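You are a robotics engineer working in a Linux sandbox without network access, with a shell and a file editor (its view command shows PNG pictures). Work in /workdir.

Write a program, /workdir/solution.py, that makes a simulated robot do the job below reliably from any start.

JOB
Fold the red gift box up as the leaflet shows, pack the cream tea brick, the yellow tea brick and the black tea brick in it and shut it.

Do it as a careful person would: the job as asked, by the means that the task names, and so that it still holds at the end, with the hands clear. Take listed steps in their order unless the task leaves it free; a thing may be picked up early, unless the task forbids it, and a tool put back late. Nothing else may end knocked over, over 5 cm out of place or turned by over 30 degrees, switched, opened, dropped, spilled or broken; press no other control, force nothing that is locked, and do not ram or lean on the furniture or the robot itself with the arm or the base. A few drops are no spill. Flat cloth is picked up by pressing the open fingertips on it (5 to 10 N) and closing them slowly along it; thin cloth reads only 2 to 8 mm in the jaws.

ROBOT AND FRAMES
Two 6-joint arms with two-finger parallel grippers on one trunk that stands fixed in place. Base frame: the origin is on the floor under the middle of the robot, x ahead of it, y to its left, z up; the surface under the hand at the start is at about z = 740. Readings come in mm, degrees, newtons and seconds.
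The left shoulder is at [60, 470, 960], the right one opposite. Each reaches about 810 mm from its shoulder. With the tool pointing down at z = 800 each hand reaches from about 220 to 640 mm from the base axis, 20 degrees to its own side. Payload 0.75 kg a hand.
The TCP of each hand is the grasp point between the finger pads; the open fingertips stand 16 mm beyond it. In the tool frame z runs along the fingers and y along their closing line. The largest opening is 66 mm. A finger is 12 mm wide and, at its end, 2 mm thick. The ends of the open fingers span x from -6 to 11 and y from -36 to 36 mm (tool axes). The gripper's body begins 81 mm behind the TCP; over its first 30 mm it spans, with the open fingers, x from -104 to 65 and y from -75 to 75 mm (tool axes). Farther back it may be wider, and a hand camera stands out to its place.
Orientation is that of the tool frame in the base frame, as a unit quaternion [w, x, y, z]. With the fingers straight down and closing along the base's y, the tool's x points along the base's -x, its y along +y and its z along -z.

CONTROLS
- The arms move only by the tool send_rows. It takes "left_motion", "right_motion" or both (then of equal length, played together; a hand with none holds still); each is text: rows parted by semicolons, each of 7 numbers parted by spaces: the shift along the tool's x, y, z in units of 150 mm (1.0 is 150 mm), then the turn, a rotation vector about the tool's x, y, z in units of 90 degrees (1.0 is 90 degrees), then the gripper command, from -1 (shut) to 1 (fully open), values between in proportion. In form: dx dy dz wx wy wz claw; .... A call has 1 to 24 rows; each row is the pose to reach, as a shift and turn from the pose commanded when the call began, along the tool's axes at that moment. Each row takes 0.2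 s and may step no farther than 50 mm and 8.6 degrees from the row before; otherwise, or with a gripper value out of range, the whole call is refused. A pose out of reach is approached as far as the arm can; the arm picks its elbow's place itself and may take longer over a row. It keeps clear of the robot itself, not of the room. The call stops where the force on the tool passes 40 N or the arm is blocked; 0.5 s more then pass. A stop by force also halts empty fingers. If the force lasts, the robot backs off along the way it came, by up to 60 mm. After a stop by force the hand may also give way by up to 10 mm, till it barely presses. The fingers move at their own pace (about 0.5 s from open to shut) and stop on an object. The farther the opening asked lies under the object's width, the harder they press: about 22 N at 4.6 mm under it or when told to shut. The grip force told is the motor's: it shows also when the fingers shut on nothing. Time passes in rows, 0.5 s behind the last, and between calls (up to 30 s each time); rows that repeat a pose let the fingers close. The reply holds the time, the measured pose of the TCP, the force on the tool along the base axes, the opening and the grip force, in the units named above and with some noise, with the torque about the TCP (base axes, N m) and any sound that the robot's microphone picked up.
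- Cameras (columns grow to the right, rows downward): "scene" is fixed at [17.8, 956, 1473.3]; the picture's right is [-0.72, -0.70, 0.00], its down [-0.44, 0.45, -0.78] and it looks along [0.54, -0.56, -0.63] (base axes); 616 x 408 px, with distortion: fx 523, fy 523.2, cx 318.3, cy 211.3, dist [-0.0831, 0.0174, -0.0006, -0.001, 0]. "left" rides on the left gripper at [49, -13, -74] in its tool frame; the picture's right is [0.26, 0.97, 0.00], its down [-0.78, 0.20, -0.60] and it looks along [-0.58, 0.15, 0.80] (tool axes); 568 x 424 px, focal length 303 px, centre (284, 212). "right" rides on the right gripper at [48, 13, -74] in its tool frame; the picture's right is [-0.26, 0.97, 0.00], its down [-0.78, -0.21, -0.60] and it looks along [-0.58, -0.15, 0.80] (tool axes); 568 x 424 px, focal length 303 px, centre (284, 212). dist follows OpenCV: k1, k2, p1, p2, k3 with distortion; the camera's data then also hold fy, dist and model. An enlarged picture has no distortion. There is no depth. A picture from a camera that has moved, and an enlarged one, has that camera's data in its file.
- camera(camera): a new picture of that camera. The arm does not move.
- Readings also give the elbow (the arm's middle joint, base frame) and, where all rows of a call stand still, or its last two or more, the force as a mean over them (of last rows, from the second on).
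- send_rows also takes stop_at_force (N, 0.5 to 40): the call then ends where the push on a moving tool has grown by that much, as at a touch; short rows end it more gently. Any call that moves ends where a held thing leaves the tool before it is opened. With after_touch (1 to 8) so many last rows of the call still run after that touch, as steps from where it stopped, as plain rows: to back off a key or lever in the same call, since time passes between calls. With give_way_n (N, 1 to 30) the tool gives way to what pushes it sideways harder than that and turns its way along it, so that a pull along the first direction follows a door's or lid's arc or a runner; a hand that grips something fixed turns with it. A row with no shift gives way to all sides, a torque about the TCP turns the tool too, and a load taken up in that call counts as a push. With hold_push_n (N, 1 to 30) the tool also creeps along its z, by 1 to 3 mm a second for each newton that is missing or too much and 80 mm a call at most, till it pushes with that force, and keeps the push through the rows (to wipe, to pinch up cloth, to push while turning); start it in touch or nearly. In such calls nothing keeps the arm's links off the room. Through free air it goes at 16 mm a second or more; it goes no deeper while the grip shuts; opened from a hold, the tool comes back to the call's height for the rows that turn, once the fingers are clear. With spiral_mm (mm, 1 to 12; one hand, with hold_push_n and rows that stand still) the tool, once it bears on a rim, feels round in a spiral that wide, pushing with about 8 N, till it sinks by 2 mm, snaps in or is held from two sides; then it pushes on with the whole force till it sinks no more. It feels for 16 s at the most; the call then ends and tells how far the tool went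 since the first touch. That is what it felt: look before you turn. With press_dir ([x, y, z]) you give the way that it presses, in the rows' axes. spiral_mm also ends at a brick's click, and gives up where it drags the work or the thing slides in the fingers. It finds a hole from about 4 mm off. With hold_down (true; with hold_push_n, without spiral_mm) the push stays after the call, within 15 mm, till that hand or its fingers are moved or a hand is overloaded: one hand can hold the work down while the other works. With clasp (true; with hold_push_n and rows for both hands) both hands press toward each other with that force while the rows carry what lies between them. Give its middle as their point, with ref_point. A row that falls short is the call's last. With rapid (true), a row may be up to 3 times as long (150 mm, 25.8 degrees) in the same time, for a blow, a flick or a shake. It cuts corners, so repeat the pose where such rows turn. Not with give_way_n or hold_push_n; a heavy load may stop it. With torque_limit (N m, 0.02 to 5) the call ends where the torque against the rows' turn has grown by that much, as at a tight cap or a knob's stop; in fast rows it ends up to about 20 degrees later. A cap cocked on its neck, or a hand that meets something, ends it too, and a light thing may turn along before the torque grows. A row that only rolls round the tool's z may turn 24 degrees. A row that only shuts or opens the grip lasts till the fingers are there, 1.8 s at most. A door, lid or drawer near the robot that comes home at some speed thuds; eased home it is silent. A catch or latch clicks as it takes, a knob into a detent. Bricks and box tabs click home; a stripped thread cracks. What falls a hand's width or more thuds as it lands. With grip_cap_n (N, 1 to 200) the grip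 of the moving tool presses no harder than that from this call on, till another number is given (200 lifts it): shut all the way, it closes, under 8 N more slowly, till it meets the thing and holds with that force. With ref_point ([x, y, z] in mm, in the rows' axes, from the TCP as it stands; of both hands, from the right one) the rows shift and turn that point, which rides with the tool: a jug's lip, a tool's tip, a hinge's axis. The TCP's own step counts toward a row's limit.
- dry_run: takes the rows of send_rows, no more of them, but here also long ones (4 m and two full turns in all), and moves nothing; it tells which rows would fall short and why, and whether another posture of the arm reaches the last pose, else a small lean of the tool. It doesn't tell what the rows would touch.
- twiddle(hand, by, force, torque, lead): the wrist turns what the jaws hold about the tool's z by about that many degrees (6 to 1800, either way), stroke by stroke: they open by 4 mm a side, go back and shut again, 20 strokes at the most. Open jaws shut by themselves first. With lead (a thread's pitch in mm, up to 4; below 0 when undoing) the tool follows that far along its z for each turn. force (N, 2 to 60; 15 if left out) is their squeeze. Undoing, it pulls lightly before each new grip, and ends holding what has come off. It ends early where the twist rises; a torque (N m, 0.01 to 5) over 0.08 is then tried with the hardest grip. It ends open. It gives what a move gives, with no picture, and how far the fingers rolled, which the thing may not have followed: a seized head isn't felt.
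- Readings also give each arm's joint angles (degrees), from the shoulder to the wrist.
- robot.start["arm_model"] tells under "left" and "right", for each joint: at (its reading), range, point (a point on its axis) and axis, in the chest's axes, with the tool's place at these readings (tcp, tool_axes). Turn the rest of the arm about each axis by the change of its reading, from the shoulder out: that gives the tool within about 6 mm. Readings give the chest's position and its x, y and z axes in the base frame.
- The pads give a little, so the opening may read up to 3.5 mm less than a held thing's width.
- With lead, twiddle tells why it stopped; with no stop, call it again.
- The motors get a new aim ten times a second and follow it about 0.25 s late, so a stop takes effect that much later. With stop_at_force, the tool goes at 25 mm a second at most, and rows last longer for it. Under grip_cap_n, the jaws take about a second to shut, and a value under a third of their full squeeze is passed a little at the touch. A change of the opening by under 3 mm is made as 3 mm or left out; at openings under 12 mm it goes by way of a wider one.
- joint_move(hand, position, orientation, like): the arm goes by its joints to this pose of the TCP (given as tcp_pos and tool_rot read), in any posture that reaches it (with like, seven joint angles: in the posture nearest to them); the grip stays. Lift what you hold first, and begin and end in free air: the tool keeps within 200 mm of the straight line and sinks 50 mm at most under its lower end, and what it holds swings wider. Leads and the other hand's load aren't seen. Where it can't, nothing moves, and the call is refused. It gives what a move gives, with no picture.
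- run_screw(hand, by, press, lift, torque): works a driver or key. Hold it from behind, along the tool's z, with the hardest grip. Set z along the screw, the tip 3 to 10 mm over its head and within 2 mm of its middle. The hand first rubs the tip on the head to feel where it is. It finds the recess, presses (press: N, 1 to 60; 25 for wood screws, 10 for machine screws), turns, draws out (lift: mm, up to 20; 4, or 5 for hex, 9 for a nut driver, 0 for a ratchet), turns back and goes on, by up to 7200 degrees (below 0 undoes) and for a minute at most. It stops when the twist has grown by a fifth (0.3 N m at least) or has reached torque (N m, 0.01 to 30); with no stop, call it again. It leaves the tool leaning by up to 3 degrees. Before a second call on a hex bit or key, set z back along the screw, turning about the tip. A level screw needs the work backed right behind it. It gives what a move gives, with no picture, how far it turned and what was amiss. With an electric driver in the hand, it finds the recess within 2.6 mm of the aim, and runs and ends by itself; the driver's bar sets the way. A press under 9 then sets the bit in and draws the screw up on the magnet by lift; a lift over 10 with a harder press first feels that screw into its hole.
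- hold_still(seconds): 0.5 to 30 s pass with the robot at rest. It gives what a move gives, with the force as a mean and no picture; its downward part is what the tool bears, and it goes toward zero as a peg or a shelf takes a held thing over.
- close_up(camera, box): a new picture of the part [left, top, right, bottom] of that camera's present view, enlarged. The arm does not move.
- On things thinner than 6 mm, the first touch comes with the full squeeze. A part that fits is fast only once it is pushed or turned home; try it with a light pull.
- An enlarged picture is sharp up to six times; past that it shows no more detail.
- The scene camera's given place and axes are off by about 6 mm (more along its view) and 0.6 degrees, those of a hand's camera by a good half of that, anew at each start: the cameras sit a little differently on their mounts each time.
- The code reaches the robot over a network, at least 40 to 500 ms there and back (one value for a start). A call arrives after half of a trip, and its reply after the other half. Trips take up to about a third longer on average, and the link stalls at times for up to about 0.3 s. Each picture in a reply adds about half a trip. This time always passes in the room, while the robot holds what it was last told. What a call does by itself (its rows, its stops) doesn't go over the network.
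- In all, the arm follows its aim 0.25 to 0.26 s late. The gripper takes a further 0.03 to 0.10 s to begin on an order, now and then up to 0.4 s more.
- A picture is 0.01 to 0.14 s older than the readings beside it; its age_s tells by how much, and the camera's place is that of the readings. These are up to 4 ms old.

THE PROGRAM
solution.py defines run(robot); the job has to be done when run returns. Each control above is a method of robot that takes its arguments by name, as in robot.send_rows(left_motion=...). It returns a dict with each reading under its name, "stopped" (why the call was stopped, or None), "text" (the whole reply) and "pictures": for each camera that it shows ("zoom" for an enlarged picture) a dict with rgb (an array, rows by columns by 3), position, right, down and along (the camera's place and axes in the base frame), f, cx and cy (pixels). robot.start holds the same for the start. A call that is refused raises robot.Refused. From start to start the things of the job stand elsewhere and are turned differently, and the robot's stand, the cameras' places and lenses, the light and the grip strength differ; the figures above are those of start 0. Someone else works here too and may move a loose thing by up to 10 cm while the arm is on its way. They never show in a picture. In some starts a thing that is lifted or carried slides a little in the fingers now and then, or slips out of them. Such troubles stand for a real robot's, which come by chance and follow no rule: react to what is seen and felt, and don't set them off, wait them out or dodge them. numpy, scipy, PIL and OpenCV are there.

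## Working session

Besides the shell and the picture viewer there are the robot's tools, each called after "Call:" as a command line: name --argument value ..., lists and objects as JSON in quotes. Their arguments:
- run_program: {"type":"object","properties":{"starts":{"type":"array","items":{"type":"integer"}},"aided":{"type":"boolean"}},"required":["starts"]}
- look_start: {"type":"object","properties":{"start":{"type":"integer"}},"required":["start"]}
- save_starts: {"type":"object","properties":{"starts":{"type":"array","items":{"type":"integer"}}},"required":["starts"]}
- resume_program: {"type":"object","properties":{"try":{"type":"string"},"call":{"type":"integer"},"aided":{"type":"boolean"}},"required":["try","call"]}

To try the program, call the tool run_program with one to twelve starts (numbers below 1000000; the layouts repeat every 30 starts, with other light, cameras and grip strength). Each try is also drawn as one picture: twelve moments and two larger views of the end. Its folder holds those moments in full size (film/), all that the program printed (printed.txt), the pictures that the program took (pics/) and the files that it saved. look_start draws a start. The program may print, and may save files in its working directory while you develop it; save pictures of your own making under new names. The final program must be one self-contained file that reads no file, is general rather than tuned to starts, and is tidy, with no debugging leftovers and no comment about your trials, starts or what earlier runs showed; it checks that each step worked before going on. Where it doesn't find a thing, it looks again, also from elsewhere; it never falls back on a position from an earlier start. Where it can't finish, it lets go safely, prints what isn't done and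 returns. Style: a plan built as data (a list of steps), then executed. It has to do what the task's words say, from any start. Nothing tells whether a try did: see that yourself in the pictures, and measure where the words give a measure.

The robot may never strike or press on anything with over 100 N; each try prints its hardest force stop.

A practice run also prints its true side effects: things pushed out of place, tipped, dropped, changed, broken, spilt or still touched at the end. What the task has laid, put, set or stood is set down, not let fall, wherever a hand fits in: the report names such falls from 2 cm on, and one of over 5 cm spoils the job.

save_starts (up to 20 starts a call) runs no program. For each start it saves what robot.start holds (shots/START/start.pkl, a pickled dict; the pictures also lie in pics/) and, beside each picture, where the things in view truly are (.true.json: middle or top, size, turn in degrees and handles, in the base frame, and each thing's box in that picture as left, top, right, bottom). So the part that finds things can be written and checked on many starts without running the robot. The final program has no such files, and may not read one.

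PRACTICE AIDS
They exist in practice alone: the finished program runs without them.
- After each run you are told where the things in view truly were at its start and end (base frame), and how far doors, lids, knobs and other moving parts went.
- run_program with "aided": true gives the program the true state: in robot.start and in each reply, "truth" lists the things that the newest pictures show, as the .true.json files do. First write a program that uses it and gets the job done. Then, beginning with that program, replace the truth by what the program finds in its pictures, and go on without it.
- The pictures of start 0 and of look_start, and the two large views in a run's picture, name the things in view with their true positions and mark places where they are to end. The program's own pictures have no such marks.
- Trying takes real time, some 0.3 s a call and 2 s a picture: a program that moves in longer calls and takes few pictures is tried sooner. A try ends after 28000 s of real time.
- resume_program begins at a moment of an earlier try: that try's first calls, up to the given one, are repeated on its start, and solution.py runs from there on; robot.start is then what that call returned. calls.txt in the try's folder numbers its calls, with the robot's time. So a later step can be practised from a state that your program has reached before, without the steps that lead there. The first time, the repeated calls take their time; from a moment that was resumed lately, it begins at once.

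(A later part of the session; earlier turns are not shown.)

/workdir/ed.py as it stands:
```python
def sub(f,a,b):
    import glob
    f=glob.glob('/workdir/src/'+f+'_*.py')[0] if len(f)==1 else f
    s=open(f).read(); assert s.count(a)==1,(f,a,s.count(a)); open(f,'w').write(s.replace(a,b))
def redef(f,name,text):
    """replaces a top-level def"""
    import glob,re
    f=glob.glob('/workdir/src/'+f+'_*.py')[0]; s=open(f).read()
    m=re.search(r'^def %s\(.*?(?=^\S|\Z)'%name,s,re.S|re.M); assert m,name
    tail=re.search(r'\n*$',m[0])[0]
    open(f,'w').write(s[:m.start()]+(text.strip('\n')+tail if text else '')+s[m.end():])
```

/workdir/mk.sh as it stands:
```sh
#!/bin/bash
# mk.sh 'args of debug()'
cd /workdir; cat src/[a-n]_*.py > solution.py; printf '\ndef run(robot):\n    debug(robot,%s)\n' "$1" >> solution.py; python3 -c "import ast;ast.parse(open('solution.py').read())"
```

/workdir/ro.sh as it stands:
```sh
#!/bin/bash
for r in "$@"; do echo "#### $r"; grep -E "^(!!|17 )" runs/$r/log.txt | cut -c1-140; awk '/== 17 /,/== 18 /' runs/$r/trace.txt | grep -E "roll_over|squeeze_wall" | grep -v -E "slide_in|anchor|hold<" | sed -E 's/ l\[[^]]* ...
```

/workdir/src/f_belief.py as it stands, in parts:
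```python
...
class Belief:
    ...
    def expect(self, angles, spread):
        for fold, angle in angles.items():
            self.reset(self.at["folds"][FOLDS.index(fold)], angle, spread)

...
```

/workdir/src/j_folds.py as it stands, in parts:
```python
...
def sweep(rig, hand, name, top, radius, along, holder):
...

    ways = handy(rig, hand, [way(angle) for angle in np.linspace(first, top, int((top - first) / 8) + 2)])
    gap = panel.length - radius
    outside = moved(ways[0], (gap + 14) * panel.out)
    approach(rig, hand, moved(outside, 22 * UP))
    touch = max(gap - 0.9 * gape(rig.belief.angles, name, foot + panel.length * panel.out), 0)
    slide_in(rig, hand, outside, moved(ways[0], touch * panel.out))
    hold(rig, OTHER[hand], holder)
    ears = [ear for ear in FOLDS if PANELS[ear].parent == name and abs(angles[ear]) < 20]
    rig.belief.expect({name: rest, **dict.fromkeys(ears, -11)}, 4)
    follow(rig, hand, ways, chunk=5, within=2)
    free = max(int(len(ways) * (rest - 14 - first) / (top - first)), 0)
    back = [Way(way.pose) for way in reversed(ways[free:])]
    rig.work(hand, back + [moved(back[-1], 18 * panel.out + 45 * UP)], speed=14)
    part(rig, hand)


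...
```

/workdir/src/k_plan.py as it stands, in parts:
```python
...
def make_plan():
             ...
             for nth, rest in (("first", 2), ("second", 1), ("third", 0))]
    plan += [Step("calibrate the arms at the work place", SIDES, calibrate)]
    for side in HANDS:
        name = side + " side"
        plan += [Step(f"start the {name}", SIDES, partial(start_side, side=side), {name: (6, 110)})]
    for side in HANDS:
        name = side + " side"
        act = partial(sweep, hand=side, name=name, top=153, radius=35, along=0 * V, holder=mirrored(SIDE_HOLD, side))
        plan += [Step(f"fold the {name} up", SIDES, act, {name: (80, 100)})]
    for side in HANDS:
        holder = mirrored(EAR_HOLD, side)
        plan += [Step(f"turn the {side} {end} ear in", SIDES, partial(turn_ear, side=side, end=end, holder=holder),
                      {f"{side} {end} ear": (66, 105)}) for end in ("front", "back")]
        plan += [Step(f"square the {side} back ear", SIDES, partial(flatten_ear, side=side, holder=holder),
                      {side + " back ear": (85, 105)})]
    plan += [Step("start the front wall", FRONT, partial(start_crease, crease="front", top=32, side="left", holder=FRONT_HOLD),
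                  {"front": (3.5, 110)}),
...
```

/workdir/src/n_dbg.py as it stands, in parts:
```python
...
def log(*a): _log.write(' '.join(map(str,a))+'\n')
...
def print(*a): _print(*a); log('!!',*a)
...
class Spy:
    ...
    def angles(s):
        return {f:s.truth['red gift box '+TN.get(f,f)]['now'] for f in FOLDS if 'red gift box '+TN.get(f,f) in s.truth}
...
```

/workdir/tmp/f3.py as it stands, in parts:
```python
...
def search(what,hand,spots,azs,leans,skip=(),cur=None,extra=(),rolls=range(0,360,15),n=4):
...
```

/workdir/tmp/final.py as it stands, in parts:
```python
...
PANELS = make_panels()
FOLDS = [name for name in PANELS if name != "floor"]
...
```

```bash
cd /workdir && ./ro.sh 119_start88
```

```text
#### 119_start88
17 lock the front wall [725 1195s/107s] box [403.  26.] -2 err [ 0.1 -2.   1.2] -0.1 front=89(89) top=85(89) inner=94(91) rs=89(89) rfe=90(8
670 roll_over r[ 1 -43 64] lag[-1 1 -3] w66.0 F[-10 -14 5 0] | front=80 rs=72 rfe=88 ls=76 lfe=86 y=19
671 follow r[ 6 -46 73] lag[-6 -3 -12] w65.1 F[3 0 11 0] | front=87 top=46 rfe=97 lfe=95
672 follow r[ 6 -46 72] lag[-6 -3 -12] w64.5 F[3 0 15 0] | 
673 follow r[ 6 -47 72] lag[-6 -2 -12] w63.8 F[6 0 18 0] | 
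674 follow r[-7 -56 41] lag[7 4 14] w49.9 F[6 2 6 2] | front=74 top=71 inner=4 rs=74 rfe=93 ls=78 lfe=89
675 follow r[-8 -57 41] lag[8 4 14] w49.7 F[-3 -2 4 1] | 
676 follow r[-7 -56 42] lag[7 4 13] w49.5 F[-1 -1 0 0] | 
677 follow r[ 2 -59 56] lag[-2 -1 -3] w46.9 F[-2 -5 -7 0] | front=76 top=50 inner=1 rfe=85 lfe=86
678 follow r[ 2 -59 56] lag[-2 -2 -3] w46.9 F[4 -1 -6 1] | 
679 follow r[ 2 -59 56] lag[-2 -2 -3] w46.9 F[2 0 -6 0] | 
680 follow r[-1 -58 49] lag[1 1 -1] w43.8 F[-2 -4 -2 0] | front=74 top=68 inner=4 rfe=90 lfe=87
681 follow r[-1 -54 41] lag[1 -2 1] w41.4 F[-9 -9 7 1] | front=76 top=86 inner=7 rs=84 rfe=101 ls=85 lfe=95
682 follow r[-1 -55 37] lag[1 1 -1] w38.5 F[-11 -14 14 0] | front=74 top=95 inner=12 rs=90 rfe=98 ls=90 lfe=91
683 follow r[ 0 -50 35] lag[0 4 1] w38.7 F[-10 -14 14 1] | front=79 top=91 inner=18 rs=92 rfe=104 ls=91 lfe=99
684 follow r[ 0 -49 34] lag[0 3 2] w38.5 F[-12 -18 15 1] | 
685 follow r[ 0 -49 34] lag[0 3 2] w38.9 F[-9 -13 13 2] | front=80 inner=17 ls=90 lfe=89
686 follow r[ 1 -48 35] lag[-1 2 -3] w38.3 F[-16 -24 18 7] | front=82 top=88 inner=22
687 follow r[ 1 -47 35] lag[-1 1 -3] w38.3 F[-11 -18 18 7] | 
688 follow r[ 0 -48 35] lag[0 1 -3] w38.3 F[-11 -18 20 8] | 
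689 withdraw | front=83 x=404 y=21
690 follow r[ 2 -40 36] lag[-2 -5 -8] w38.3 F[-10 -18 16 7] | top=86 inner=24 x=406 y=26
691 follow r[ 2 -40 35] lag[-2 -5 -8] w38.1 F[-10 -15 19 7] | top=85 inner=26 ls=89
692 follow r[ 2 -40 35] lag[-2 -6 -14] w37.4 F[-13 -18 24 12] | front=84 top=77 inner=38 rfe=103 ls=88
693 follow r[ 2 -40 34] lag[-2 -6 -14] w37.0 F[0 1 25 10] | top=74 inner=42
694 follow r[ 3 -40 27] lag[-3 -9 -14] w28.8 F[5 10 26 4] | front=91 top=46 inner=88 rfe=101 ls=86 lfe=94
695 follow r[ 2 -40 26] lag[-2 -9 -12] w28.6 F[6 13 26 4] | top=48
696 follow r[-3 -55 2] lag[3 5 4] w29.0 F[1 3 23 8] | top=76 inner=80 rs=88 rfe=92 ls=88 lfe=92 x=404 y=15
697 follow r[-3 -54 3] lag[3 5 4] w29.3 F[-16 -21 22 7] | 
698 squeeze_wall r[ 1 -50 5] lag[-1 1 2] w9.0 F[2 2 5 33] | top=70 inner=110 back=2 rfe=90 lfe=90 x=408 y=27 z=744 tilt=2
699 squeeze_wall r[-1 -61 3] lag[1 2 4] w8.6 F[14 19 -4 12] | back=0 x=406 y=24 yaw=-1 tilt=0
```

```bash
cd /workdir && rm src/m_exp.py; for d in runs/{08,09,10,11}*_start*; do [ -f $d/trace.txt ] || continue; grep -q "^17 " $d/log.txt 2>/dev/null || continue; grep -q "^8 " $d/log.txt || continue; python3 - $d <<'E'
import sys,re
d=sys.argv[1]; L=open(d+'/log.txt').read(); T=open(d+'/trace.txt').read()
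def last(k,step):
    m=re.search(r'^%d .*?\b%s=(-?\d+)'%(step,k),L,re.M); return m[1] if m else '?'
seg=T[T.find('== 17 '):]; seg=seg[:seg.find('== 18 ')] if '== 18 ' in seg else seg
first=seg[:seg.find('squeeze_wall')]
fz=[float(re.findall(r'r\[[^]]*\] lag\[[^]]*\] w[\d.]+ F\[\s*(-?\d+) +(-?\d+) +(-?\d+)',l)[0][2]) for l in first.splitlines() if 'follow<roll_over' in l and 'send' in l and re.findall(r'r\[[^]]*\] lag\[[^]]*\] w[\d.]+ F\[\s*(-?\d+) +(-?\d+) +(-?\d+)',l)]
r=[int(x) for x in re.findall(r'rfe=(\d+)',first)]; l=[int(x) for x in re.findall(r'lfe=(\d+)',first)]
print(d[5:],'ls',last('ls',7),'rs',last('rs',8),'max lfe',max(l,default=0),'rfe',max(r,default=0),'Fz',max(fz,default=0),'retries',L.count('!! lock'))
E
done
```

```text
080_start4 ls 84 rs 83 max lfe 99 rfe 102 Fz 0 retries 0
080_start5 ls 85 rs 85 max lfe 101 rfe 102 Fz 0 retries 0
080_start6 ls 82 rs 81 max lfe 105 rfe 107 Fz 0 retries 0
080_start7 ls 86 rs 85 max lfe 100 rfe 101 Fz 0 retries 0
081_start12 ls 83 rs 81 max lfe 102 rfe 104 Fz 0 retries 3
081_start19 ls 82 rs 82 max lfe 106 rfe 106 Fz 0 retries 0
081_start6 ls 82 rs 81 max lfe 106 rfe 108 Fz 0 retries 0
081_start7 ls 86 rs 84 max lfe 99 rfe 101 Fz 0 retries 0
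083_start12 ls 84 rs 81 max lfe 104 rfe 109 Fz 0 retries 1
083_start16 ls 84 rs 83 max lfe 103 rfe 104 Fz 0 retries 0
083_start17 ls 81 rs 81 max lfe 104 rfe 104 Fz 0 retries 0
083_start8 ls 83 rs 82 max lfe 0 rfe 102 Fz 0 retries 0
083_start9 ls 82 rs 82 max lfe 103 rfe 103 Fz 0 retries 0
084_start10 ls 84 rs 83 max lfe 106 rfe 105 Fz 0 retries 0
084_start11 ls 82 rs 81 max lfe 107 rfe 109 Fz 0 retries 0
084_start13 ls 86 rs 84 max lfe 98 rfe 99 Fz 0 retries 0
084_start14 ls 84 rs 83 max lfe 107 rfe 107 Fz 0 retries 0
084_start15 ls 86 rs 84 max lfe 102 rfe 104 Fz 0 retries 0
084_start18 ls 81 rs 82 max lfe 107 rfe 106 Fz 0 retries 0
087_start30 ls 82 rs 83 max lfe 106 rfe 105 Fz 0 retries 0
087_start31 ls 84 rs 84 max lfe 104 rfe 104 Fz 0 retries 0
087_start32 ls 82 rs 83 max lfe 106 rfe 104 Fz 0 retries 0
087_start33 ls 81 rs 81 max lfe 108 rfe 107 Fz 0 retries 0
087_start45 ls 84 rs 80 max lfe 104 rfe 111 Fz 0 retries 0
087_start47 ls 83 rs 82 max lfe 103 rfe 104 Fz 0 retries 0
090_start23 ls 83 rs 81 max lfe 105 rfe 108 Fz 21.0 retries 0
090_start24 ls 81 rs 80 max lfe 108 rfe 109 Fz 25.0 retries 0
110_start24 ls 82 rs 82 max lfe 106 rfe 106 Fz 10.0 retries 1
110_start27 ls 82 rs 83 max lfe 106 rfe 106 Fz 11.0 retries 0
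116_start41 ls 83 rs 83 max lfe 104 rfe 105 Fz 11.0 retries 0
116_start84 ls 81 rs 78 max lfe 108 rfe 112 Fz 28.0 retries 1
116_start88 ls 82 rs 77 max lfe 105 rfe 113 Fz 27.0 retries 1
118_start88 ls ? rs 83 max lfe 105 rfe 103 Fz 25.0 retries 0
```

```bash
cd /workdir && grep -n "def expect" -A12 src/f_belief.py; sed -n '/^def misfits/,/^def survey/p' src/h_look.py; grep -n "def seek_fold" -B1 -A22 src/*.py | cut -d: -f3- | cut -c1-150 | head -40
```

```text
84:    def expect(self, angles, spread):
85-        for fold, angle in angles.items():
86-            self.reset(self.at["folds"][FOLDS.index(fold)], angle, spread)
87-
88-    def lock(self, angles):
89-        self.expect(angles, 0)
90-        self.surveyed = {**self.surveyed, **angles}
91-        self.free = [fold for fold in self.free if fold not in angles]
92-
93-    def loosen_folds(self, spread):
94-        """Panels that have left the table may have moved by this many degrees."""
95-        self.loosen("folds", [(spread if bent(self.angles, fold) else 0.05) * (fold in self.free) for fold in FOLDS])
96-
def misfits(belief, views, angles):
    """The folds whose panels are not where these angles put them."""
    return [name for name, score, count in zip(PANELS, *agreement(belief, views, angles))
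            if name in belief.free and score < 0.15 * count - 1.5]


def scan(belief, views, angles, folds):
    """These angles, with these folds and all that do not fit set in turn to where they explain the pictures best."""
    def merit(fold, angle):
        return agreement(belief, views, {**angles, fold: angle})[0].sum() + 8 * (angle == angles[fold])

    angles, todo = dict(angles), set(folds)
    for _ in range(3):
        was, todo = dict(angles), todo | set(misfits(belief, views, angles))
        for fold in (fold for fold in FOLDS if fold in todo):
            angles[fold] = max([angles[fold], *range(-24 * ("ear" in fold), 125, 3)], key=partial(merit, fold))
        if angles == was:
            break
        todo = set()
    return angles


def rough_scan(belief, views, folds):
    """The angles of these folds, sought two at a time, at which the box's shape covers the red of the pictures best."""
    sights = [(view, inv(belief.camera(view)[0]) @ belief.box,
               np.where(view.hidden, 0, np.where(view.redness > RED, 1, -1))[::4, ::4]) for view in views]

    def coverage(angles):
        rings, score = outlines(angles), 0
        for view, to_camera, votes in sights:
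            shape = np.zeros(votes.shape, np.uint8)
            for ring in rings:
                cv2.fillPoly(shape, [np.int32(view.project(apply(to_camera, ring)) * 4)], 1, shift=4)
            score += votes[shape > 0].sum()
        return score

    angles, folds = belief.angles, list(folds)
    for pair in [folds[k:k + 2] for k in range(max(len(folds) - 1, 1))]:
        options = [{**angles, **dict(zip(pair, values))} for values in product(range(0, 121, 6), repeat=len(pair))]
        angles = max(options, key=coverage)
    return {fold: angles[fold] for fold in folds}


def refind(belief, views, folds):
    """Fits the box to pictures: as expected, as last seen or with these folds at other angles; here or at another place."""
    before = belief.state
    guesses = [dict, lambda: {fold: angle for fold, angle in belief.surveyed.items() if abs(angle - belief.angles[fold]) > 5}]
    for moved_away, guess in product((False, True), guesses + [partial(rough_scan, belief, views, folds)] * bool(folds)):
        belief.expect(guess(), 6)
        if seek_box(belief, views, belief.box[:3, 3], 160) if moved_away else fit_box(belief, views, USUAL) > 3 * ENOUGH:
            return True
        belief.state = before
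    return False


def tour(rig, folds):
    """Each hand takes a picture of the whole box and one from higher up of these panels."""
    belief, views = rig.belief, []
    rings = [ring for name, ring in zip(PANELS, outlines(belief.angles)) if name in folds] or [[MIDDLE]]
    for hand in HANDS:
        stow(rig, OTHER[hand])
        belief.loosen(hand + " joints", 0.05)
        for target, far, tilt in ((np.vstack(rings).mean(0), 340, 22), (MIDDLE + 15 * UP, 450, 40)):
            face(rig, hand, apply(belief.box, target), far, tilt)
            views.append(take_of_box(rig, hand))
    return views


def read_box(belief, views, folds):
    """Fits the box and its fold angles to pictures, starting from what is expected and from what was last seen."""
    belief.loosen("box", [6, 6, 2, 0, 0, 0])
    belief.loosen_folds(3)
    before, fits, folds = belief.state, [], [fold for fold in folds if fold in belief.free]
    if not refind(belief, views, folds):
        return False
    box = belief.box
    for start in (belief.angles, belief.surveyed):
        angles = scan(belief, views, start, folds)
        belief.state = before
        belief.set_box(box, 2, 1)
        belief.expect({fold: angles[fold] for fold in belief.free
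                       if fold in folds or bent(angles, fold) or bent(belief.angles, fold)}, 3)
        belief.see_box(views, CLOSE)
        fits.append((agreement(belief, views, belief.angles)[0].sum(), belief.state))
        if not misfits(belief, views, belief.angles):
            break
    belief.state = max(fits, key=lambda fit: fit[0])[1]
    belief.surveyed = belief.angles
    return True


def survey(rig, folds=()):
```

```bash
cd /workdir && for d in 080_start7 080_start5 084_start13 084_start15 081_start7; do grep -E "^(7|8) " runs/$d/log.txt | sed -E 's/ box \[[^]]*\] -?[0-9]+ err \[[^]]*\] -?[0-9.]+//' | cut -c1-130; awk '/== 7 /,/== 8 /' runs/$d/trace.txt | grep "follow<sweep" | tail -2 | cut -c1-190; done
```

```text
7 fold the left side up [219 475s/367s] ls=86(86) lfe=-29(-29) lbe=-29(-30)
8 fold the right side up [251 538s/419s] rs=85(85) rfe=-26(-25) rbe=-26(-25)
204 442s follow<sweep l[-62 1 28] lag[1 -1 -3] w23.8 F[-19 -14 17 1] r[14 -2 2] lag[1 2 -1] w0.0 F[9 -4 21 26] | ls=149 lfe=-33 lbe=-33
205 443s follow<sweep l[-61 1 25] lag[0 -1 1] w23.5 F[-12 -7 12 0] r[14 -2 2] lag[1 2 -1] w0.0 F[11 -6 22 26] | ls=155 lfe=-57 lbe=-57
7 fold the left side up [243 473s/357s] ls=85(86) lfe=-31(-31) lbe=-31(-31)
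8 fold the right side up [276 532s/399s] rs=85(85) rfe=-27(-26) rbe=-27(-27)
228 441s follow<sweep l[-63 1 28] lag[2 -1 -3] w24.0 F[-20 -12 20 1] r[15 0 2] lag[0 0 -1] w0.0 F[8 -3 26 26] | ls=149 lfe=-32 lbe=-32 y=0
229 442s follow<sweep l[-61 1 25] lag[0 -1 1] w23.5 F[-14 -7 14 0] r[15 -1 2] lag[0 1 -1] w0.0 F[6 0 27 26] | ls=156 lfe=-60 lbe=-60
7 fold the left side up [271 555s/354s] ls=86(86) lfe=-32(-32) lbe=-32(-32)
8 fold the right side up [304 615s/399s] rs=84(85) rfe=-26(-26) rbe=-26(-26)
256 523s follow<sweep l[-62 0 30] lag[1 0 -4] w24.0 F[-17 -11 19 0] r[14 0 2] lag[1 0 -1] w0.0 F[6 -1 24 21] | ls=149 lfe=-33 lbe=-33
257 524s follow<sweep l[-60 0 25] lag[-1 0 0] w23.6 F[-12 -8 13 0] r[14 0 2] lag[1 0 -1] w0.0 F[5 1 25 21] | ls=156 lfe=-62 lbe=-62
7 fold the left side up [242 516s/323s] ls=86(86) lfe=-32(-32) lbe=-32(-32)
8 fold the right side up [275 579s/374s] rs=84(85) rfe=-23(-23) rbe=-23(-23)
227 482s follow<sweep l[-62 1 29] lag[1 -1 -3] w24.2 F[-21 -12 19 0] r[15 -1 2] lag[0 1 -1] w0.0 F[14 -8 22 20] | ls=149 lfe=-34 lbe=-34
228 484s follow<sweep l[-60 1 25] lag[-1 -1 1] w23.9 F[-14 -10 11 0] r[14 -1 2] lag[1 1 -1] w0.0 F[14 -8 22 20] | ls=156 lfe=-62 lbe=-62
7 fold the left side up [234 510s/436s] ls=86(86) lfe=-27(-28) lbe=-27(-28)
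8 fold the right side up [266 574s/507s] rs=84(84) rfe=-21(-21) rbe=-21(-20)
219 477s follow<sweep l[-63 0 28] lag[2 0 -3] w24.8 F[-19 -11 19 2] r[14 -2 2] lag[1 2 -1] w0.0 F[8 -2 23 26] | ls=148 lfe=-30 lbe=-30
220 478s follow<sweep l[-61 -1 25] lag[0 1 0] w24.5 F[-12 -6 12 0] r[14 -2 2] lag[1 2 -1] w0.0 F[16 -8 24 25] | ls=153 lfe=-52 lbe=-52
```

```bash
cd /workdir && python3 - <<'E'
from ed import *
sub('j','''    ears = [ear for ear in FOLDS if PANELS[ear].parent == name and abs(angles[ear]) < 20]
    rig.belief.expect({name: rest, **dict.fromkeys(ears, -11)}, 4)
''','''    ears = [ear for ear in FOLDS if PANELS[ear].parent == name and angles[ear] < 20]
    rig.belief.expect({name: rest, **dict.fromkeys(ears, -26)}, 4)
''')
sub('k','top=153','top=158')
sub('k','{name: (80, 100)}','{name: (82, 100)}')
sub('h','range(-24 * ("ear" in fold), 125, 3)','range(-39 * ("ear" in fold), 125, 3)')
E
./mk.sh 'stop=18,tries=3'
```

```text
(no output)
```

Call:
run_program --starts '[88,84,24,45,7]' --aided true

```text
start 88: the program ran to its end; ended at 1201 s after 709 calls; force stops 0; side effects: none; picture: runs/120_start88/film.png
truly, at the start (base frame, mm): red gift box middle [270.0, 237.0, 741.0], turned 33.0 degrees; tea brick middle [400.0, -55.0, 749.0], turned -90.0 degrees; red gift box inside top [269.0, 238.0, 743.0], turned 33.0 degrees; tea brick middle [227.0, -18.0, 749.0], turned -88.0 degrees; tea brick middle [318.0, -238.0, 749.0], turned 137.0 degrees; red gift box right side middle [375.0, 304.0, 741.0], turned to 0.0 degrees (shut 90.0, open 0.0); red gift box right front ear middle [422.0, 231.0, 741.0], turned to -0.0 degrees (shut 90.0, open 0.0); leaflet middle [606.0, 491.0, 873.0], turned -88.0 degrees; red gift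 box right back ear middle [329.0, 374.0, 741.0], turned to 0.0 degrees (shut 90.0, open 0.0); red gift box right lid wing middle [276.0, 438.0, 741.0], turned to 0.0 degrees (shut 90.0, open 0.0); red gift box front wall middle [316.0, 166.0, 741.0], turned to -0.0 degrees (shut 90.0, open 0.0); red gift box back wall middle [225.0, 308.0, 741.0], turned to -0.0 degrees (shut 90.0, open 0.0); red gift box wall top middle [330.0, 144.0, 741.0], turned to -0.0 degrees (shut 90.0, open 0.0); red gift box inner wall middle [344.0, 123.0, 741.0], turned to -0.0 degrees (shut 90.0, open 0.0); red gift box left front ear middle [213.0, 97.0, 741.0], turned to -0.0 degrees (shut 90.0, open 0.0); red gift box lid middle [182.0, 374.0, 741.0], turned to -0.0 degrees (shut 90.0, open 0.0)
truly, at the end (base frame, mm): red gift box middle [403.0, 40.0, 742.0], turned 2.0 degrees; tea brick middle [489.0, -280.0, 749.0], turned 180.0 degrees; red gift box inside top [403.0, 41.0, 743.0], turned 2.0 degrees; tea brick middle [408.0, -275.0, 749.0], turned 179.0 degrees; tea brick middle [331.0, -274.0, 749.0], turned 180.0 degrees; red gift box wall top middle [404.0, -19.0, 787.0], turned to 87.8 degrees (shut 90.0, open 0.0); red gift box lid flap middle [396.0, 277.0, 742.0], turned to 0.0 degrees (shut 90.0, open 0.0); red gift box front wall middle [404.0, -22.0, 764.0], turned to 89.4 degrees (shut 90.0, open 0.0); red gift box inner wall middle [404.0, -15.0, 765.0], turned to 91.3 degrees (shut 90.0, open 0.0); red gift box left side middle [301.0, 37.0, 764.0], turned to 90.3 degrees (shut 90.0, open 0.0); leaflet middle [606.0, 491.0, 873.0], turned -88.0 degrees; red gift box left back ear middle [325.0, 93.0, 764.0], turned to 96.0 degrees (shut 90.0, open 0.0); red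 gift box left lid wing middle [285.0, 203.0, 742.0], turned to 0.4 degrees (shut 90.0, open 0.0); red gift box lid middle [398.0, 203.0, 741.0], turned to 0.0 degrees (shut 90.0, open 0.0); red gift box right side middle [504.0, 42.0, 764.0], turned to 90.6 degrees (shut 90.0, open 0.0); red gift box right lid wing middle [512.0, 209.0, 742.0], turned to 0.0 degrees (shut 90.0, open 0.0)
truly, parts that move: red gift box right side turns from 90 (shut) to 0 (open) degrees: 0 at the start, -1.7 to 152.9 on the way, 90.6 at the end; red gift box right front ear turns from 90 (shut) to 0 (open) degrees: -0 at the start, -49.4 to 136.2 on the way, 89.6 at the end; red gift box right back ear turns from 90 (shut) to 0 (open) degrees: 0 at the start, -49.4 to 172 on the way, 100.8 at the end; red gift box right lid wing turns from 90 (shut) to 0 (open) degrees: 0 at the start, 0 to 0 on the way, 0 at the end; red gift box front wall turns from 90 (shut) to 0 (open) degrees: -0 at the start, -0 to 90.6 on the way, 89.4 at the end; red gift box back wall turns from 90 (shut) to 0 (open) degrees: -0 at the start, -0.5 to 0.2 on the way, -0 at the end; red gift box wall top turns from 90 (shut) to 0 (open) degrees: -0 at the start, -0 to 98 on the way, 87.8 at the end; red gift box inner wall turns from 90 (shut) to 0 (open) degrees: -0 at the start, -0 to 109.3 on the way, 91.3 at the end
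fold the right side up: the check shows it not done

start 84: the program ran to its end; ended at 1297 s after 839 calls; force stops 0; side effects: none; picture: runs/120_start84/film.png
truly, at the start (base frame, mm): red gift box middle [286.0, 60.0, 741.0], turned 11.0 degrees; tea brick middle [237.0, -207.0, 749.0], turned 102.0 degrees; red gift box inside top [285.0, 62.0, 743.0], turned 11.0 degrees; tea brick middle [277.0, -349.0, 749.0], turned -170.0 degrees; tea brick middle [522.0, -161.0, 749.0], turned 47.0 degrees; red gift box front wall middle [302.0, -22.0, 741.0], turned to -0.0 degrees (shut 90.0, open 0.0); red gift box wall top middle [307.0, -48.0, 741.0], turned to -0.0 degrees (shut 90.0, open 0.0); red gift box inner wall middle [312.0, -73.0, 741.0], turned to -0.0 degrees (shut 90.0, open 0.0); red gift box back wall middle [269.0, 143.0, 741.0], turned to -0.0 degrees (shut 90.0, open 0.0); red gift box left side middle [164.0, 36.0, 741.0], turned to 0.0 degrees (shut 90.0, open 0.0); red gift box right side middle [407.0, 85.0, 741.0], turned to 0.0 degrees (shut 90.0, open 0.0); red gift box left front ear middle [181.0, -49.0, 741.0], turned to -0.0 degrees (shut 90.0, open 0.0); red gift box right front ear middle [424.0, -1.0, 741.0], turned to -0.0 degrees (shut 90.0, open 0.0); red gift box right back ear middle [391.0, 167.0, 741.0], turned to 0.0 degrees (shut 90.0, open 0.0); red gift box lid middle [254.0, 221.0, 741.0], turned to -0.0 degrees (shut 90.0, open 0.0); red gift box right lid wing middle [365.0, 245.0, 741.0], turned to 0.0 degrees (shut 90.0, open 0.0)
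truly, at the end (base frame, mm): red gift box middle [410.0, 35.0, 742.0], turned 1.0 degrees; tea brick middle [341.0, -274.0, 749.0], turned 1.0 degrees; red gift box inside top [410.0, 36.0, 743.0], turned 1.0 degrees; tea brick middle [497.0, -279.0, 749.0], turned -177.0 degrees; tea brick middle [422.0, -276.0, 749.0], turned 2.0 degrees; red gift box wall top middle [411.0, -24.0, 787.0], turned to 87.7 degrees (shut 90.0, open 0.0); red gift box lid flap middle [406.0, 272.0, 741.0], turned to 0.0 degrees (shut 90.0, open 0.0); red gift box front wall middle [411.0, -27.0, 764.0], turned to 89.3 degrees (shut 90.0, open 0.0); red gift box inner wall middle [411.0, -20.0, 765.0], turned to 91.4 degrees (shut 90.0, open 0.0); red gift box left side middle [309.0, 33.0, 764.0], turned to 89.9 degrees (shut 90.0, open 0.0); leaflet middle [636.0, 344.0, 873.0], turned -79.0 degrees; red gift box left back ear middle [333.0, 87.0, 764.0], turned to 100.8 degrees (shut 90.0, open 0.0); red gift box left lid wing middle [294.0, 199.0, 742.0], turned to 0.3 degrees (shut 90.0, open 0.0); red gift box lid middle [407.0, 198.0, 742.0], turned to -0.0 degrees (shut 90.0, open 0.0); red gift box right side middle [512.0, 36.0, 764.0], turned to 90.2 degrees (shut 90.0, open 0.0); red gift box right lid wing middle [521.0, 203.0, 742.0], turned to 0.4 degrees (shut 90.0, open 0.0)
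truly, parts that move: red gift box front wall turns from 90 (shut) to 0 (open) degrees: -0 at the start, -0 to 90.5 on the way, 89.3 at the end; red gift box wall top turns from 90 (shut) to 0 (open) degrees: -0 at the start, -0 to 98.2 on the way, 87.7 at the end; red gift box inner wall turns from 90 (shut) to 0 (open) degrees: -0 at the start, -0 to 110.2 on the way, 91.4 at the end; red gift box back wall turns from 90 (shut) to 0 (open) degrees: -0 at the start, -0.5 to 0.2 on the way, 0 at the end; red gift box left side turns from 90 (shut) to 0 (open) degrees: 0 at the start, -1.3 to 158.1 on the way, 89.9 at the end; red gift box right side turns from 90 (shut) to 0 (open) degrees: 0 at the start, -0.8 to 158.4 on the way, 90.2 at the end; red gift box left front ear turns from 90 (shut) to 0 (open) degrees: -0 at the start, -68.1 to 135.2 on the way, 89.6 at the end; red gift box right front ear turns from 90 (shut) to 0 (open) degrees: -0 at the start, -68.2 to 134.3 on the way, 89.6 at the end
lay the first brick aside: the right hand does not hold what it should (opening 0 mm)
lay the first brick aside: the right hand does not hold what it should (opening 0 mm)
fold the right side up: the check shows it not done

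start 24: the program ran to its end; ended at 1330 s after 797 calls; force stops 0; side effects: none; picture: runs/120_start24/film.png
truly, at the start (base frame, mm): red gift box middle [286.0, 60.0, 741.0], turned 11.0 degrees; tea brick middle [237.0, -207.0, 749.0], turned 102.0 degrees; red gift box inside top [285.0, 62.0, 743.0], turned 11.0 degrees; tea brick middle [277.0, -349.0, 749.0], turned -170.0 degrees; tea brick middle [522.0, -161.0, 749.0], turned 47.0 degrees; red gift box front wall middle [302.0, -22.0, 741.0], turned to -0.0 degrees (shut 90.0, open 0.0); samples carton middle [705.0, -360.0, 815.0], turned -87.0 degrees; red gift box wall top middle [307.0, -48.0, 741.0], turned to -0.0 degrees (shut 90.0, open 0.0); red gift box inner wall middle [312.0, -73.0, 741.0], turned to -0.0 degrees (shut 90.0, open 0.0); red gift box back wall middle [269.0, 143.0, 741.0], turned to -0.0 degrees (shut 90.0, open 0.0); red gift box left front ear middle [181.0, -49.0, 741.0], turned to -0.0 degrees (shut 90.0, open 0.0); red gift box right side middle [407.0, 84.0, 741.0], turned to 0.0 degrees (shut 90.0, open 0.0); red gift box right front ear middle [424.0, -1.0, 741.0], turned to -0.0 degrees (shut 90.0, open 0.0); red gift box right back ear middle [391.0, 166.0, 741.0], turned to 0.0 degrees (shut 90.0, open 0.0); red gift box lid middle [254.0, 221.0, 741.0], turned to -0.0 degrees (shut 90.0, open 0.0); red gift box right lid wing middle [365.0, 245.0, 741.0], turned to 0.0 degrees (shut 90.0, open 0.0)
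truly, at the end (base frame, mm): red gift box middle [418.0, 38.0, 742.0], turned 1.0 degrees; tea brick middle [342.0, -278.0, 749.0], turned 1.0 degrees; red gift box inside top [418.0, 40.0, 743.0], turned 1.0 degrees; tea brick middle [500.0, -280.0, 749.0], turned -180.0 degrees; tea brick middle [421.0, -281.0, 749.0], turned 0.0 degrees; red gift box wall top middle [419.0, -21.0, 787.0], turned to 86.2 degrees (shut 90.0, open 0.0); red gift box front wall middle [419.0, -24.0, 764.0], turned to 89.3 degrees (shut 90.0, open 0.0); red gift box lid flap middle [414.0, 276.0, 742.0], turned to 0.2 degrees (shut 90.0, open 0.0); red gift box inner wall middle [419.0, -17.0, 765.0], turned to 92.8 degrees (shut 90.0, open 0.0); red gift box left side middle [316.0, 36.0, 764.0], turned to 89.0 degrees (shut 90.0, open 0.0); leaflet middle [636.0, 344.0, 873.0], turned -79.0 degrees; red gift box left back ear middle [340.0, 90.0, 764.0], turned to 100.6 degrees (shut 90.0, open 0.0); red gift box left lid wing middle [302.0, 202.0, 742.0], turned to 0.5 degrees (shut 90.0, open 0.0); red gift box lid middle [415.0, 201.0, 742.0], turned to -0.0 degrees (shut 90.0, open 0.0); red gift box right side middle [520.0, 40.0, 764.0], turned to 89.0 degrees (shut 90.0, open 0.0); red gift box right lid wing middle [529.0, 206.0, 742.0], turned to 0.0 degrees (shut 90.0, open 0.0)
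truly, parts that move: red gift box front wall turns from 90 (shut) to 0 (open) degrees: -0 at the start, -0 to 90.6 on the way, 89.3 at the end; red gift box wall top turns from 90 (shut) to 0 (open) degrees: -0 at the start, -0 to 99 on the way, 86.2 at the end; red gift box inner wall turns from 90 (shut) to 0 (open) degrees: -0 at the start, -0 to 109.1 on the way, 92.8 at the end; red gift box back wall turns from 90 (shut) to 0 (open) degrees: -0 at the start, -0.4 to 2.4 on the way, 0 at the end; red gift box left front ear turns from 90 (shut) to 0 (open) degrees: -0 at the start, -62.3 to 135.6 on the way, 89.6 at the end; red gift box right side turns from 90 (shut) to 0 (open) degrees: 0 at the start, -0.8 to 156.2 on the way, 89 at the end; red gift box right front ear turns from 90 (shut) to 0 (open) degrees: -0 at the start, -61.8 to 136.1 on the way, 89.6 at the end; red gift box right back ear turns from 90 (shut) to 0 (open) degrees: 0 at the start, -61.7 to 172 on the way, 100.4 at the end
lock the front wall: the right hand does not hold what it should (opening 17 mm)

start 45: the program ran to its end; ended at 1089 s after 633 calls; force stops 0; side effects: none; picture: runs/120_start45/film.png
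truly, at the start (base frame, mm): red gift box middle [490.0, 231.0, 741.0], turned 3.0 degrees; tea brick middle [452.0, -171.0, 749.0], turned 63.0 degrees; red gift box inside top [490.0, 233.0, 743.0], turned 3.0 degrees; tea brick middle [274.0, 18.0, 749.0], turned -127.0 degrees; tea brick middle [379.0, -55.0, 749.0], turned 67.0 degrees; red gift box back wall middle [486.0, 316.0, 741.0], turned to -0.0 degrees (shut 90.0, open 0.0); red gift box left back ear middle [362.0, 309.0, 741.0], turned to 0.0 degrees (shut 90.0, open 0.0); red gift box left lid wing middle [369.0, 392.0, 741.0], turned to 0.0 degrees (shut 90.0, open 0.0); red gift box lid middle [482.0, 395.0, 741.0], turned to -0.0 degrees (shut 90.0, open 0.0); red gift box left side middle [366.0, 226.0, 741.0], turned to 0.0 degrees (shut 90.0, open 0.0); red gift box lid flap middle [479.0, 469.0, 741.0], turned to 0.0 degrees (shut 90.0, open 0.0); red gift box front wall middle [494.0, 147.0, 741.0], turned to -0.0 degrees (shut 90.0, open 0.0); red gift box left front ear middle [370.0, 139.0, 741.0], turned to -0.0 degrees (shut 90.0, open 0.0); red gift box right back ear middle [610.0, 321.0, 741.0], turned to 0.0 degrees (shut 90.0, open 0.0); red gift box right lid wing middle [596.0, 403.0, 741.0], turned to 0.0 degrees (shut 90.0, open 0.0); red gift box wall top middle [495.0, 121.0, 741.0], turned to -0.0 degrees (shut 90.0, open 0.0)
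truly, at the end (base frame, mm): red gift box middle [405.0, 40.0, 742.0], turned 1.0 degrees; tea brick middle [493.0, -276.0, 749.0], turned 0.0 degrees; red gift box inside top [405.0, 42.0, 743.0], turned 1.0 degrees; tea brick middle [334.0, -276.0, 749.0], turned 179.0 degrees; tea brick middle [412.0, -277.0, 749.0], turned 0.0 degrees; red gift box wall top middle [406.0, -19.0, 787.0], turned to 88.8 degrees (shut 90.0, open 0.0); red gift box front wall middle [406.0, -22.0, 764.0], turned to 89.3 degrees (shut 90.0, open 0.0); red gift box inner wall middle [405.0, -15.0, 765.0], turned to 90.3 degrees (shut 90.0, open 0.0); red gift box lid flap middle [403.0, 278.0, 742.0], turned to 0.0 degrees (shut 90.0, open 0.0); red gift box left side middle [304.0, 39.0, 764.0], turned to 90.2 degrees (shut 90.0, open 0.0); red gift box left back ear middle [328.0, 96.0, 764.0], turned to 92.5 degrees (shut 90.0, open 0.0); red gift box left lid wing middle [290.0, 205.0, 742.0], turned to 0.1 degrees (shut 90.0, open 0.0); red gift box lid middle [404.0, 203.0, 741.0], turned to 0.0 degrees (shut 90.0, open 0.0); red gift box right side middle [506.0, 41.0, 764.0], turned to 90.3 degrees (shut 90.0, open 0.0); red gift box right lid wing middle [517.0, 207.0, 742.0], turned to 0.0 degrees (shut 90.0, open 0.0); red gift box right back ear middle [480.0, 97.0, 764.0], turned to 93.8 degrees (shut 90.0, open 0.0)
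truly, parts that move: red gift box back wall turns from 90 (shut) to 0 (open) degrees: -0 at the start, -0.5 to 0.3 on the way, -0 at the end; red gift box left back ear turns from 90 (shut) to 0 (open) degrees: 0 at the start, -71 to 172 on the way, 92.5 at the end; red gift box left lid wing turns from 90 (shut) to 0 (open) degrees: 0 at the start, 0 to 0.1 on the way, 0.1 at the end; red gift box lid turns from 90 (shut) to 0 (open) degrees: -0 at the start, -0 to 0.3 on the way, 0 at the end; red gift box left side turns from 90 (shut) to 0 (open) degrees: 0 at the start, -1.4 to 159.3 on the way, 90.2 at the end; red gift box lid flap turns from 90 (shut) to 0 (open) degrees: 0 at the start, 0 to 0 on the way, 0 at the end; red gift box front wall turns from 90 (shut) to 0 (open) degrees: -0 at the start, -0 to 90.6 on the way, 89.3 at the end; red gift box left front ear turns from 90 (shut) to 0 (open) degrees: -0 at the start, -71.1 to 136 on the way, 89.6 at the end

start 7: the program ran to its end; ended at 1359 s after 630 calls; force stops 0; side effects: none; picture: runs/120_start7/film.png
truly, at the start (base frame, mm): red gift box middle [448.0, 174.0, 741.0], turned 41.0 degrees; tea brick middle [308.0, -1.0, 749.0], turned 122.0 degrees; red gift box inside top [447.0, 175.0, 743.0], turned 41.0 degrees; tea brick middle [486.0, -309.0, 749.0], turned 35.0 degrees; tea brick middle [477.0, -77.0, 749.0], turned -100.0 degrees; red gift box left side middle [354.0, 92.0, 741.0], turned to 0.0 degrees (shut 90.0, open 0.0); red gift box left back ear middle [299.0, 155.0, 741.0], turned to 0.0 degrees (shut 90.0, open 0.0); red gift box back wall middle [392.0, 237.0, 741.0], turned to -0.0 degrees (shut 90.0, open 0.0); red gift box left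 front ear middle [411.0, 27.0, 741.0], turned to -0.0 degrees (shut 90.0, open 0.0); red gift box front wall middle [503.0, 110.0, 741.0], turned to -0.0 degrees (shut 90.0, open 0.0); red gift box wall top middle [520.0, 91.0, 741.0], turned to -0.0 degrees (shut 90.0, open 0.0); red gift box left lid wing middle [253.0, 224.0, 741.0], turned to 0.0 degrees (shut 90.0, open 0.0); red gift box lid middle [341.0, 297.0, 741.0], turned to -0.0 degrees (shut 90.0, open 0.0); red gift box inner wall middle [537.0, 71.0, 741.0], turned to -0.0 degrees (shut 90.0, open 0.0); red gift box right side middle [541.0, 255.0, 741.0], turned to 0.0 degrees (shut 90.0, open 0.0); red gift box right back ear middle [486.0, 318.0, 741.0], turned to 0.0 degrees (shut 90.0, open 0.0)
truly, at the end (base frame, mm): red gift box middle [400.0, 44.0, 742.0], turned 2.0 degrees; tea brick middle [335.0, -272.0, 749.0], turned -179.0 degrees; red gift box inside top [400.0, 46.0, 743.0], turned 2.0 degrees; tea brick middle [494.0, -271.0, 749.0], turned 1.0 degrees; tea brick middle [415.0, -274.0, 749.0], turned 180.0 degrees; red gift box wall top middle [401.0, -15.0, 787.0], turned to 88.2 degrees (shut 90.0, open 0.0); red gift box front wall middle [402.0, -18.0, 764.0], turned to 89.3 degrees (shut 90.0, open 0.0); red gift box inner wall middle [401.0, -11.0, 765.0], turned to 90.9 degrees (shut 90.0, open 0.0); red gift box lid flap middle [393.0, 282.0, 741.0], turned to 0.0 degrees (shut 90.0, open 0.0); red gift box left side middle [298.0, 41.0, 764.0], turned to 89.8 degrees (shut 90.0, open 0.0); red gift box left back ear middle [322.0, 95.0, 764.0], turned to 101.1 degrees (shut 90.0, open 0.0); red gift box left lid wing middle [281.0, 206.0, 742.0], turned to 0.4 degrees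 (shut 90.0, open 0.0); red gift box lid middle [395.0, 207.0, 742.0], turned to -0.0 degrees (shut 90.0, open 0.0); red gift box right side middle [501.0, 47.0, 764.0], turned to 89.6 degrees (shut 90.0, open 0.0); red gift box right lid wing middle [508.0, 213.0, 742.0], turned to 0.4 degrees (shut 90.0, open 0.0); red gift box right back ear middle [474.0, 103.0, 764.0], turned to 93.9 degrees (shut 90.0, open 0.0)
truly, parts that move: red gift box left side turns from 90 (shut) to 0 (open) degrees: 0 at the start, -1.5 to 159.5 on the way, 89.8 at the end; red gift box left back ear turns from 90 (shut) to 0 (open) degrees: 0 at the start, -73.3 to 172 on the way, 101.1 at the end; red gift box back wall turns from 90 (shut) to 0 (open) degrees: -0 at the start, -0.5 to 1.9 on the way, 0 at the end; red gift box left front ear turns from 90 (shut) to 0 (open) degrees: -0 at the start, -73.3 to 136.1 on the way, 89.6 at the end; red gift box front wall turns from 90 (shut) to 0 (open) degrees: -0 at the start, -0 to 90.6 on the way, 89.3 at the end; red gift box wall top turns from 90 (shut) to 0 (open) degrees: -0 at the start, -0 to 98.6 on the way, 88.2 at the end; red gift box left lid wing turns from 90 (shut) to 0 (open) degrees: 0 at the start, 0 to 0.4 on the way, 0.4 at the end; red gift box lid turns from 90 (shut) to 0 (open) degrees: -0 at the start, -0 to 0.3 on the way, -0 at the end
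```

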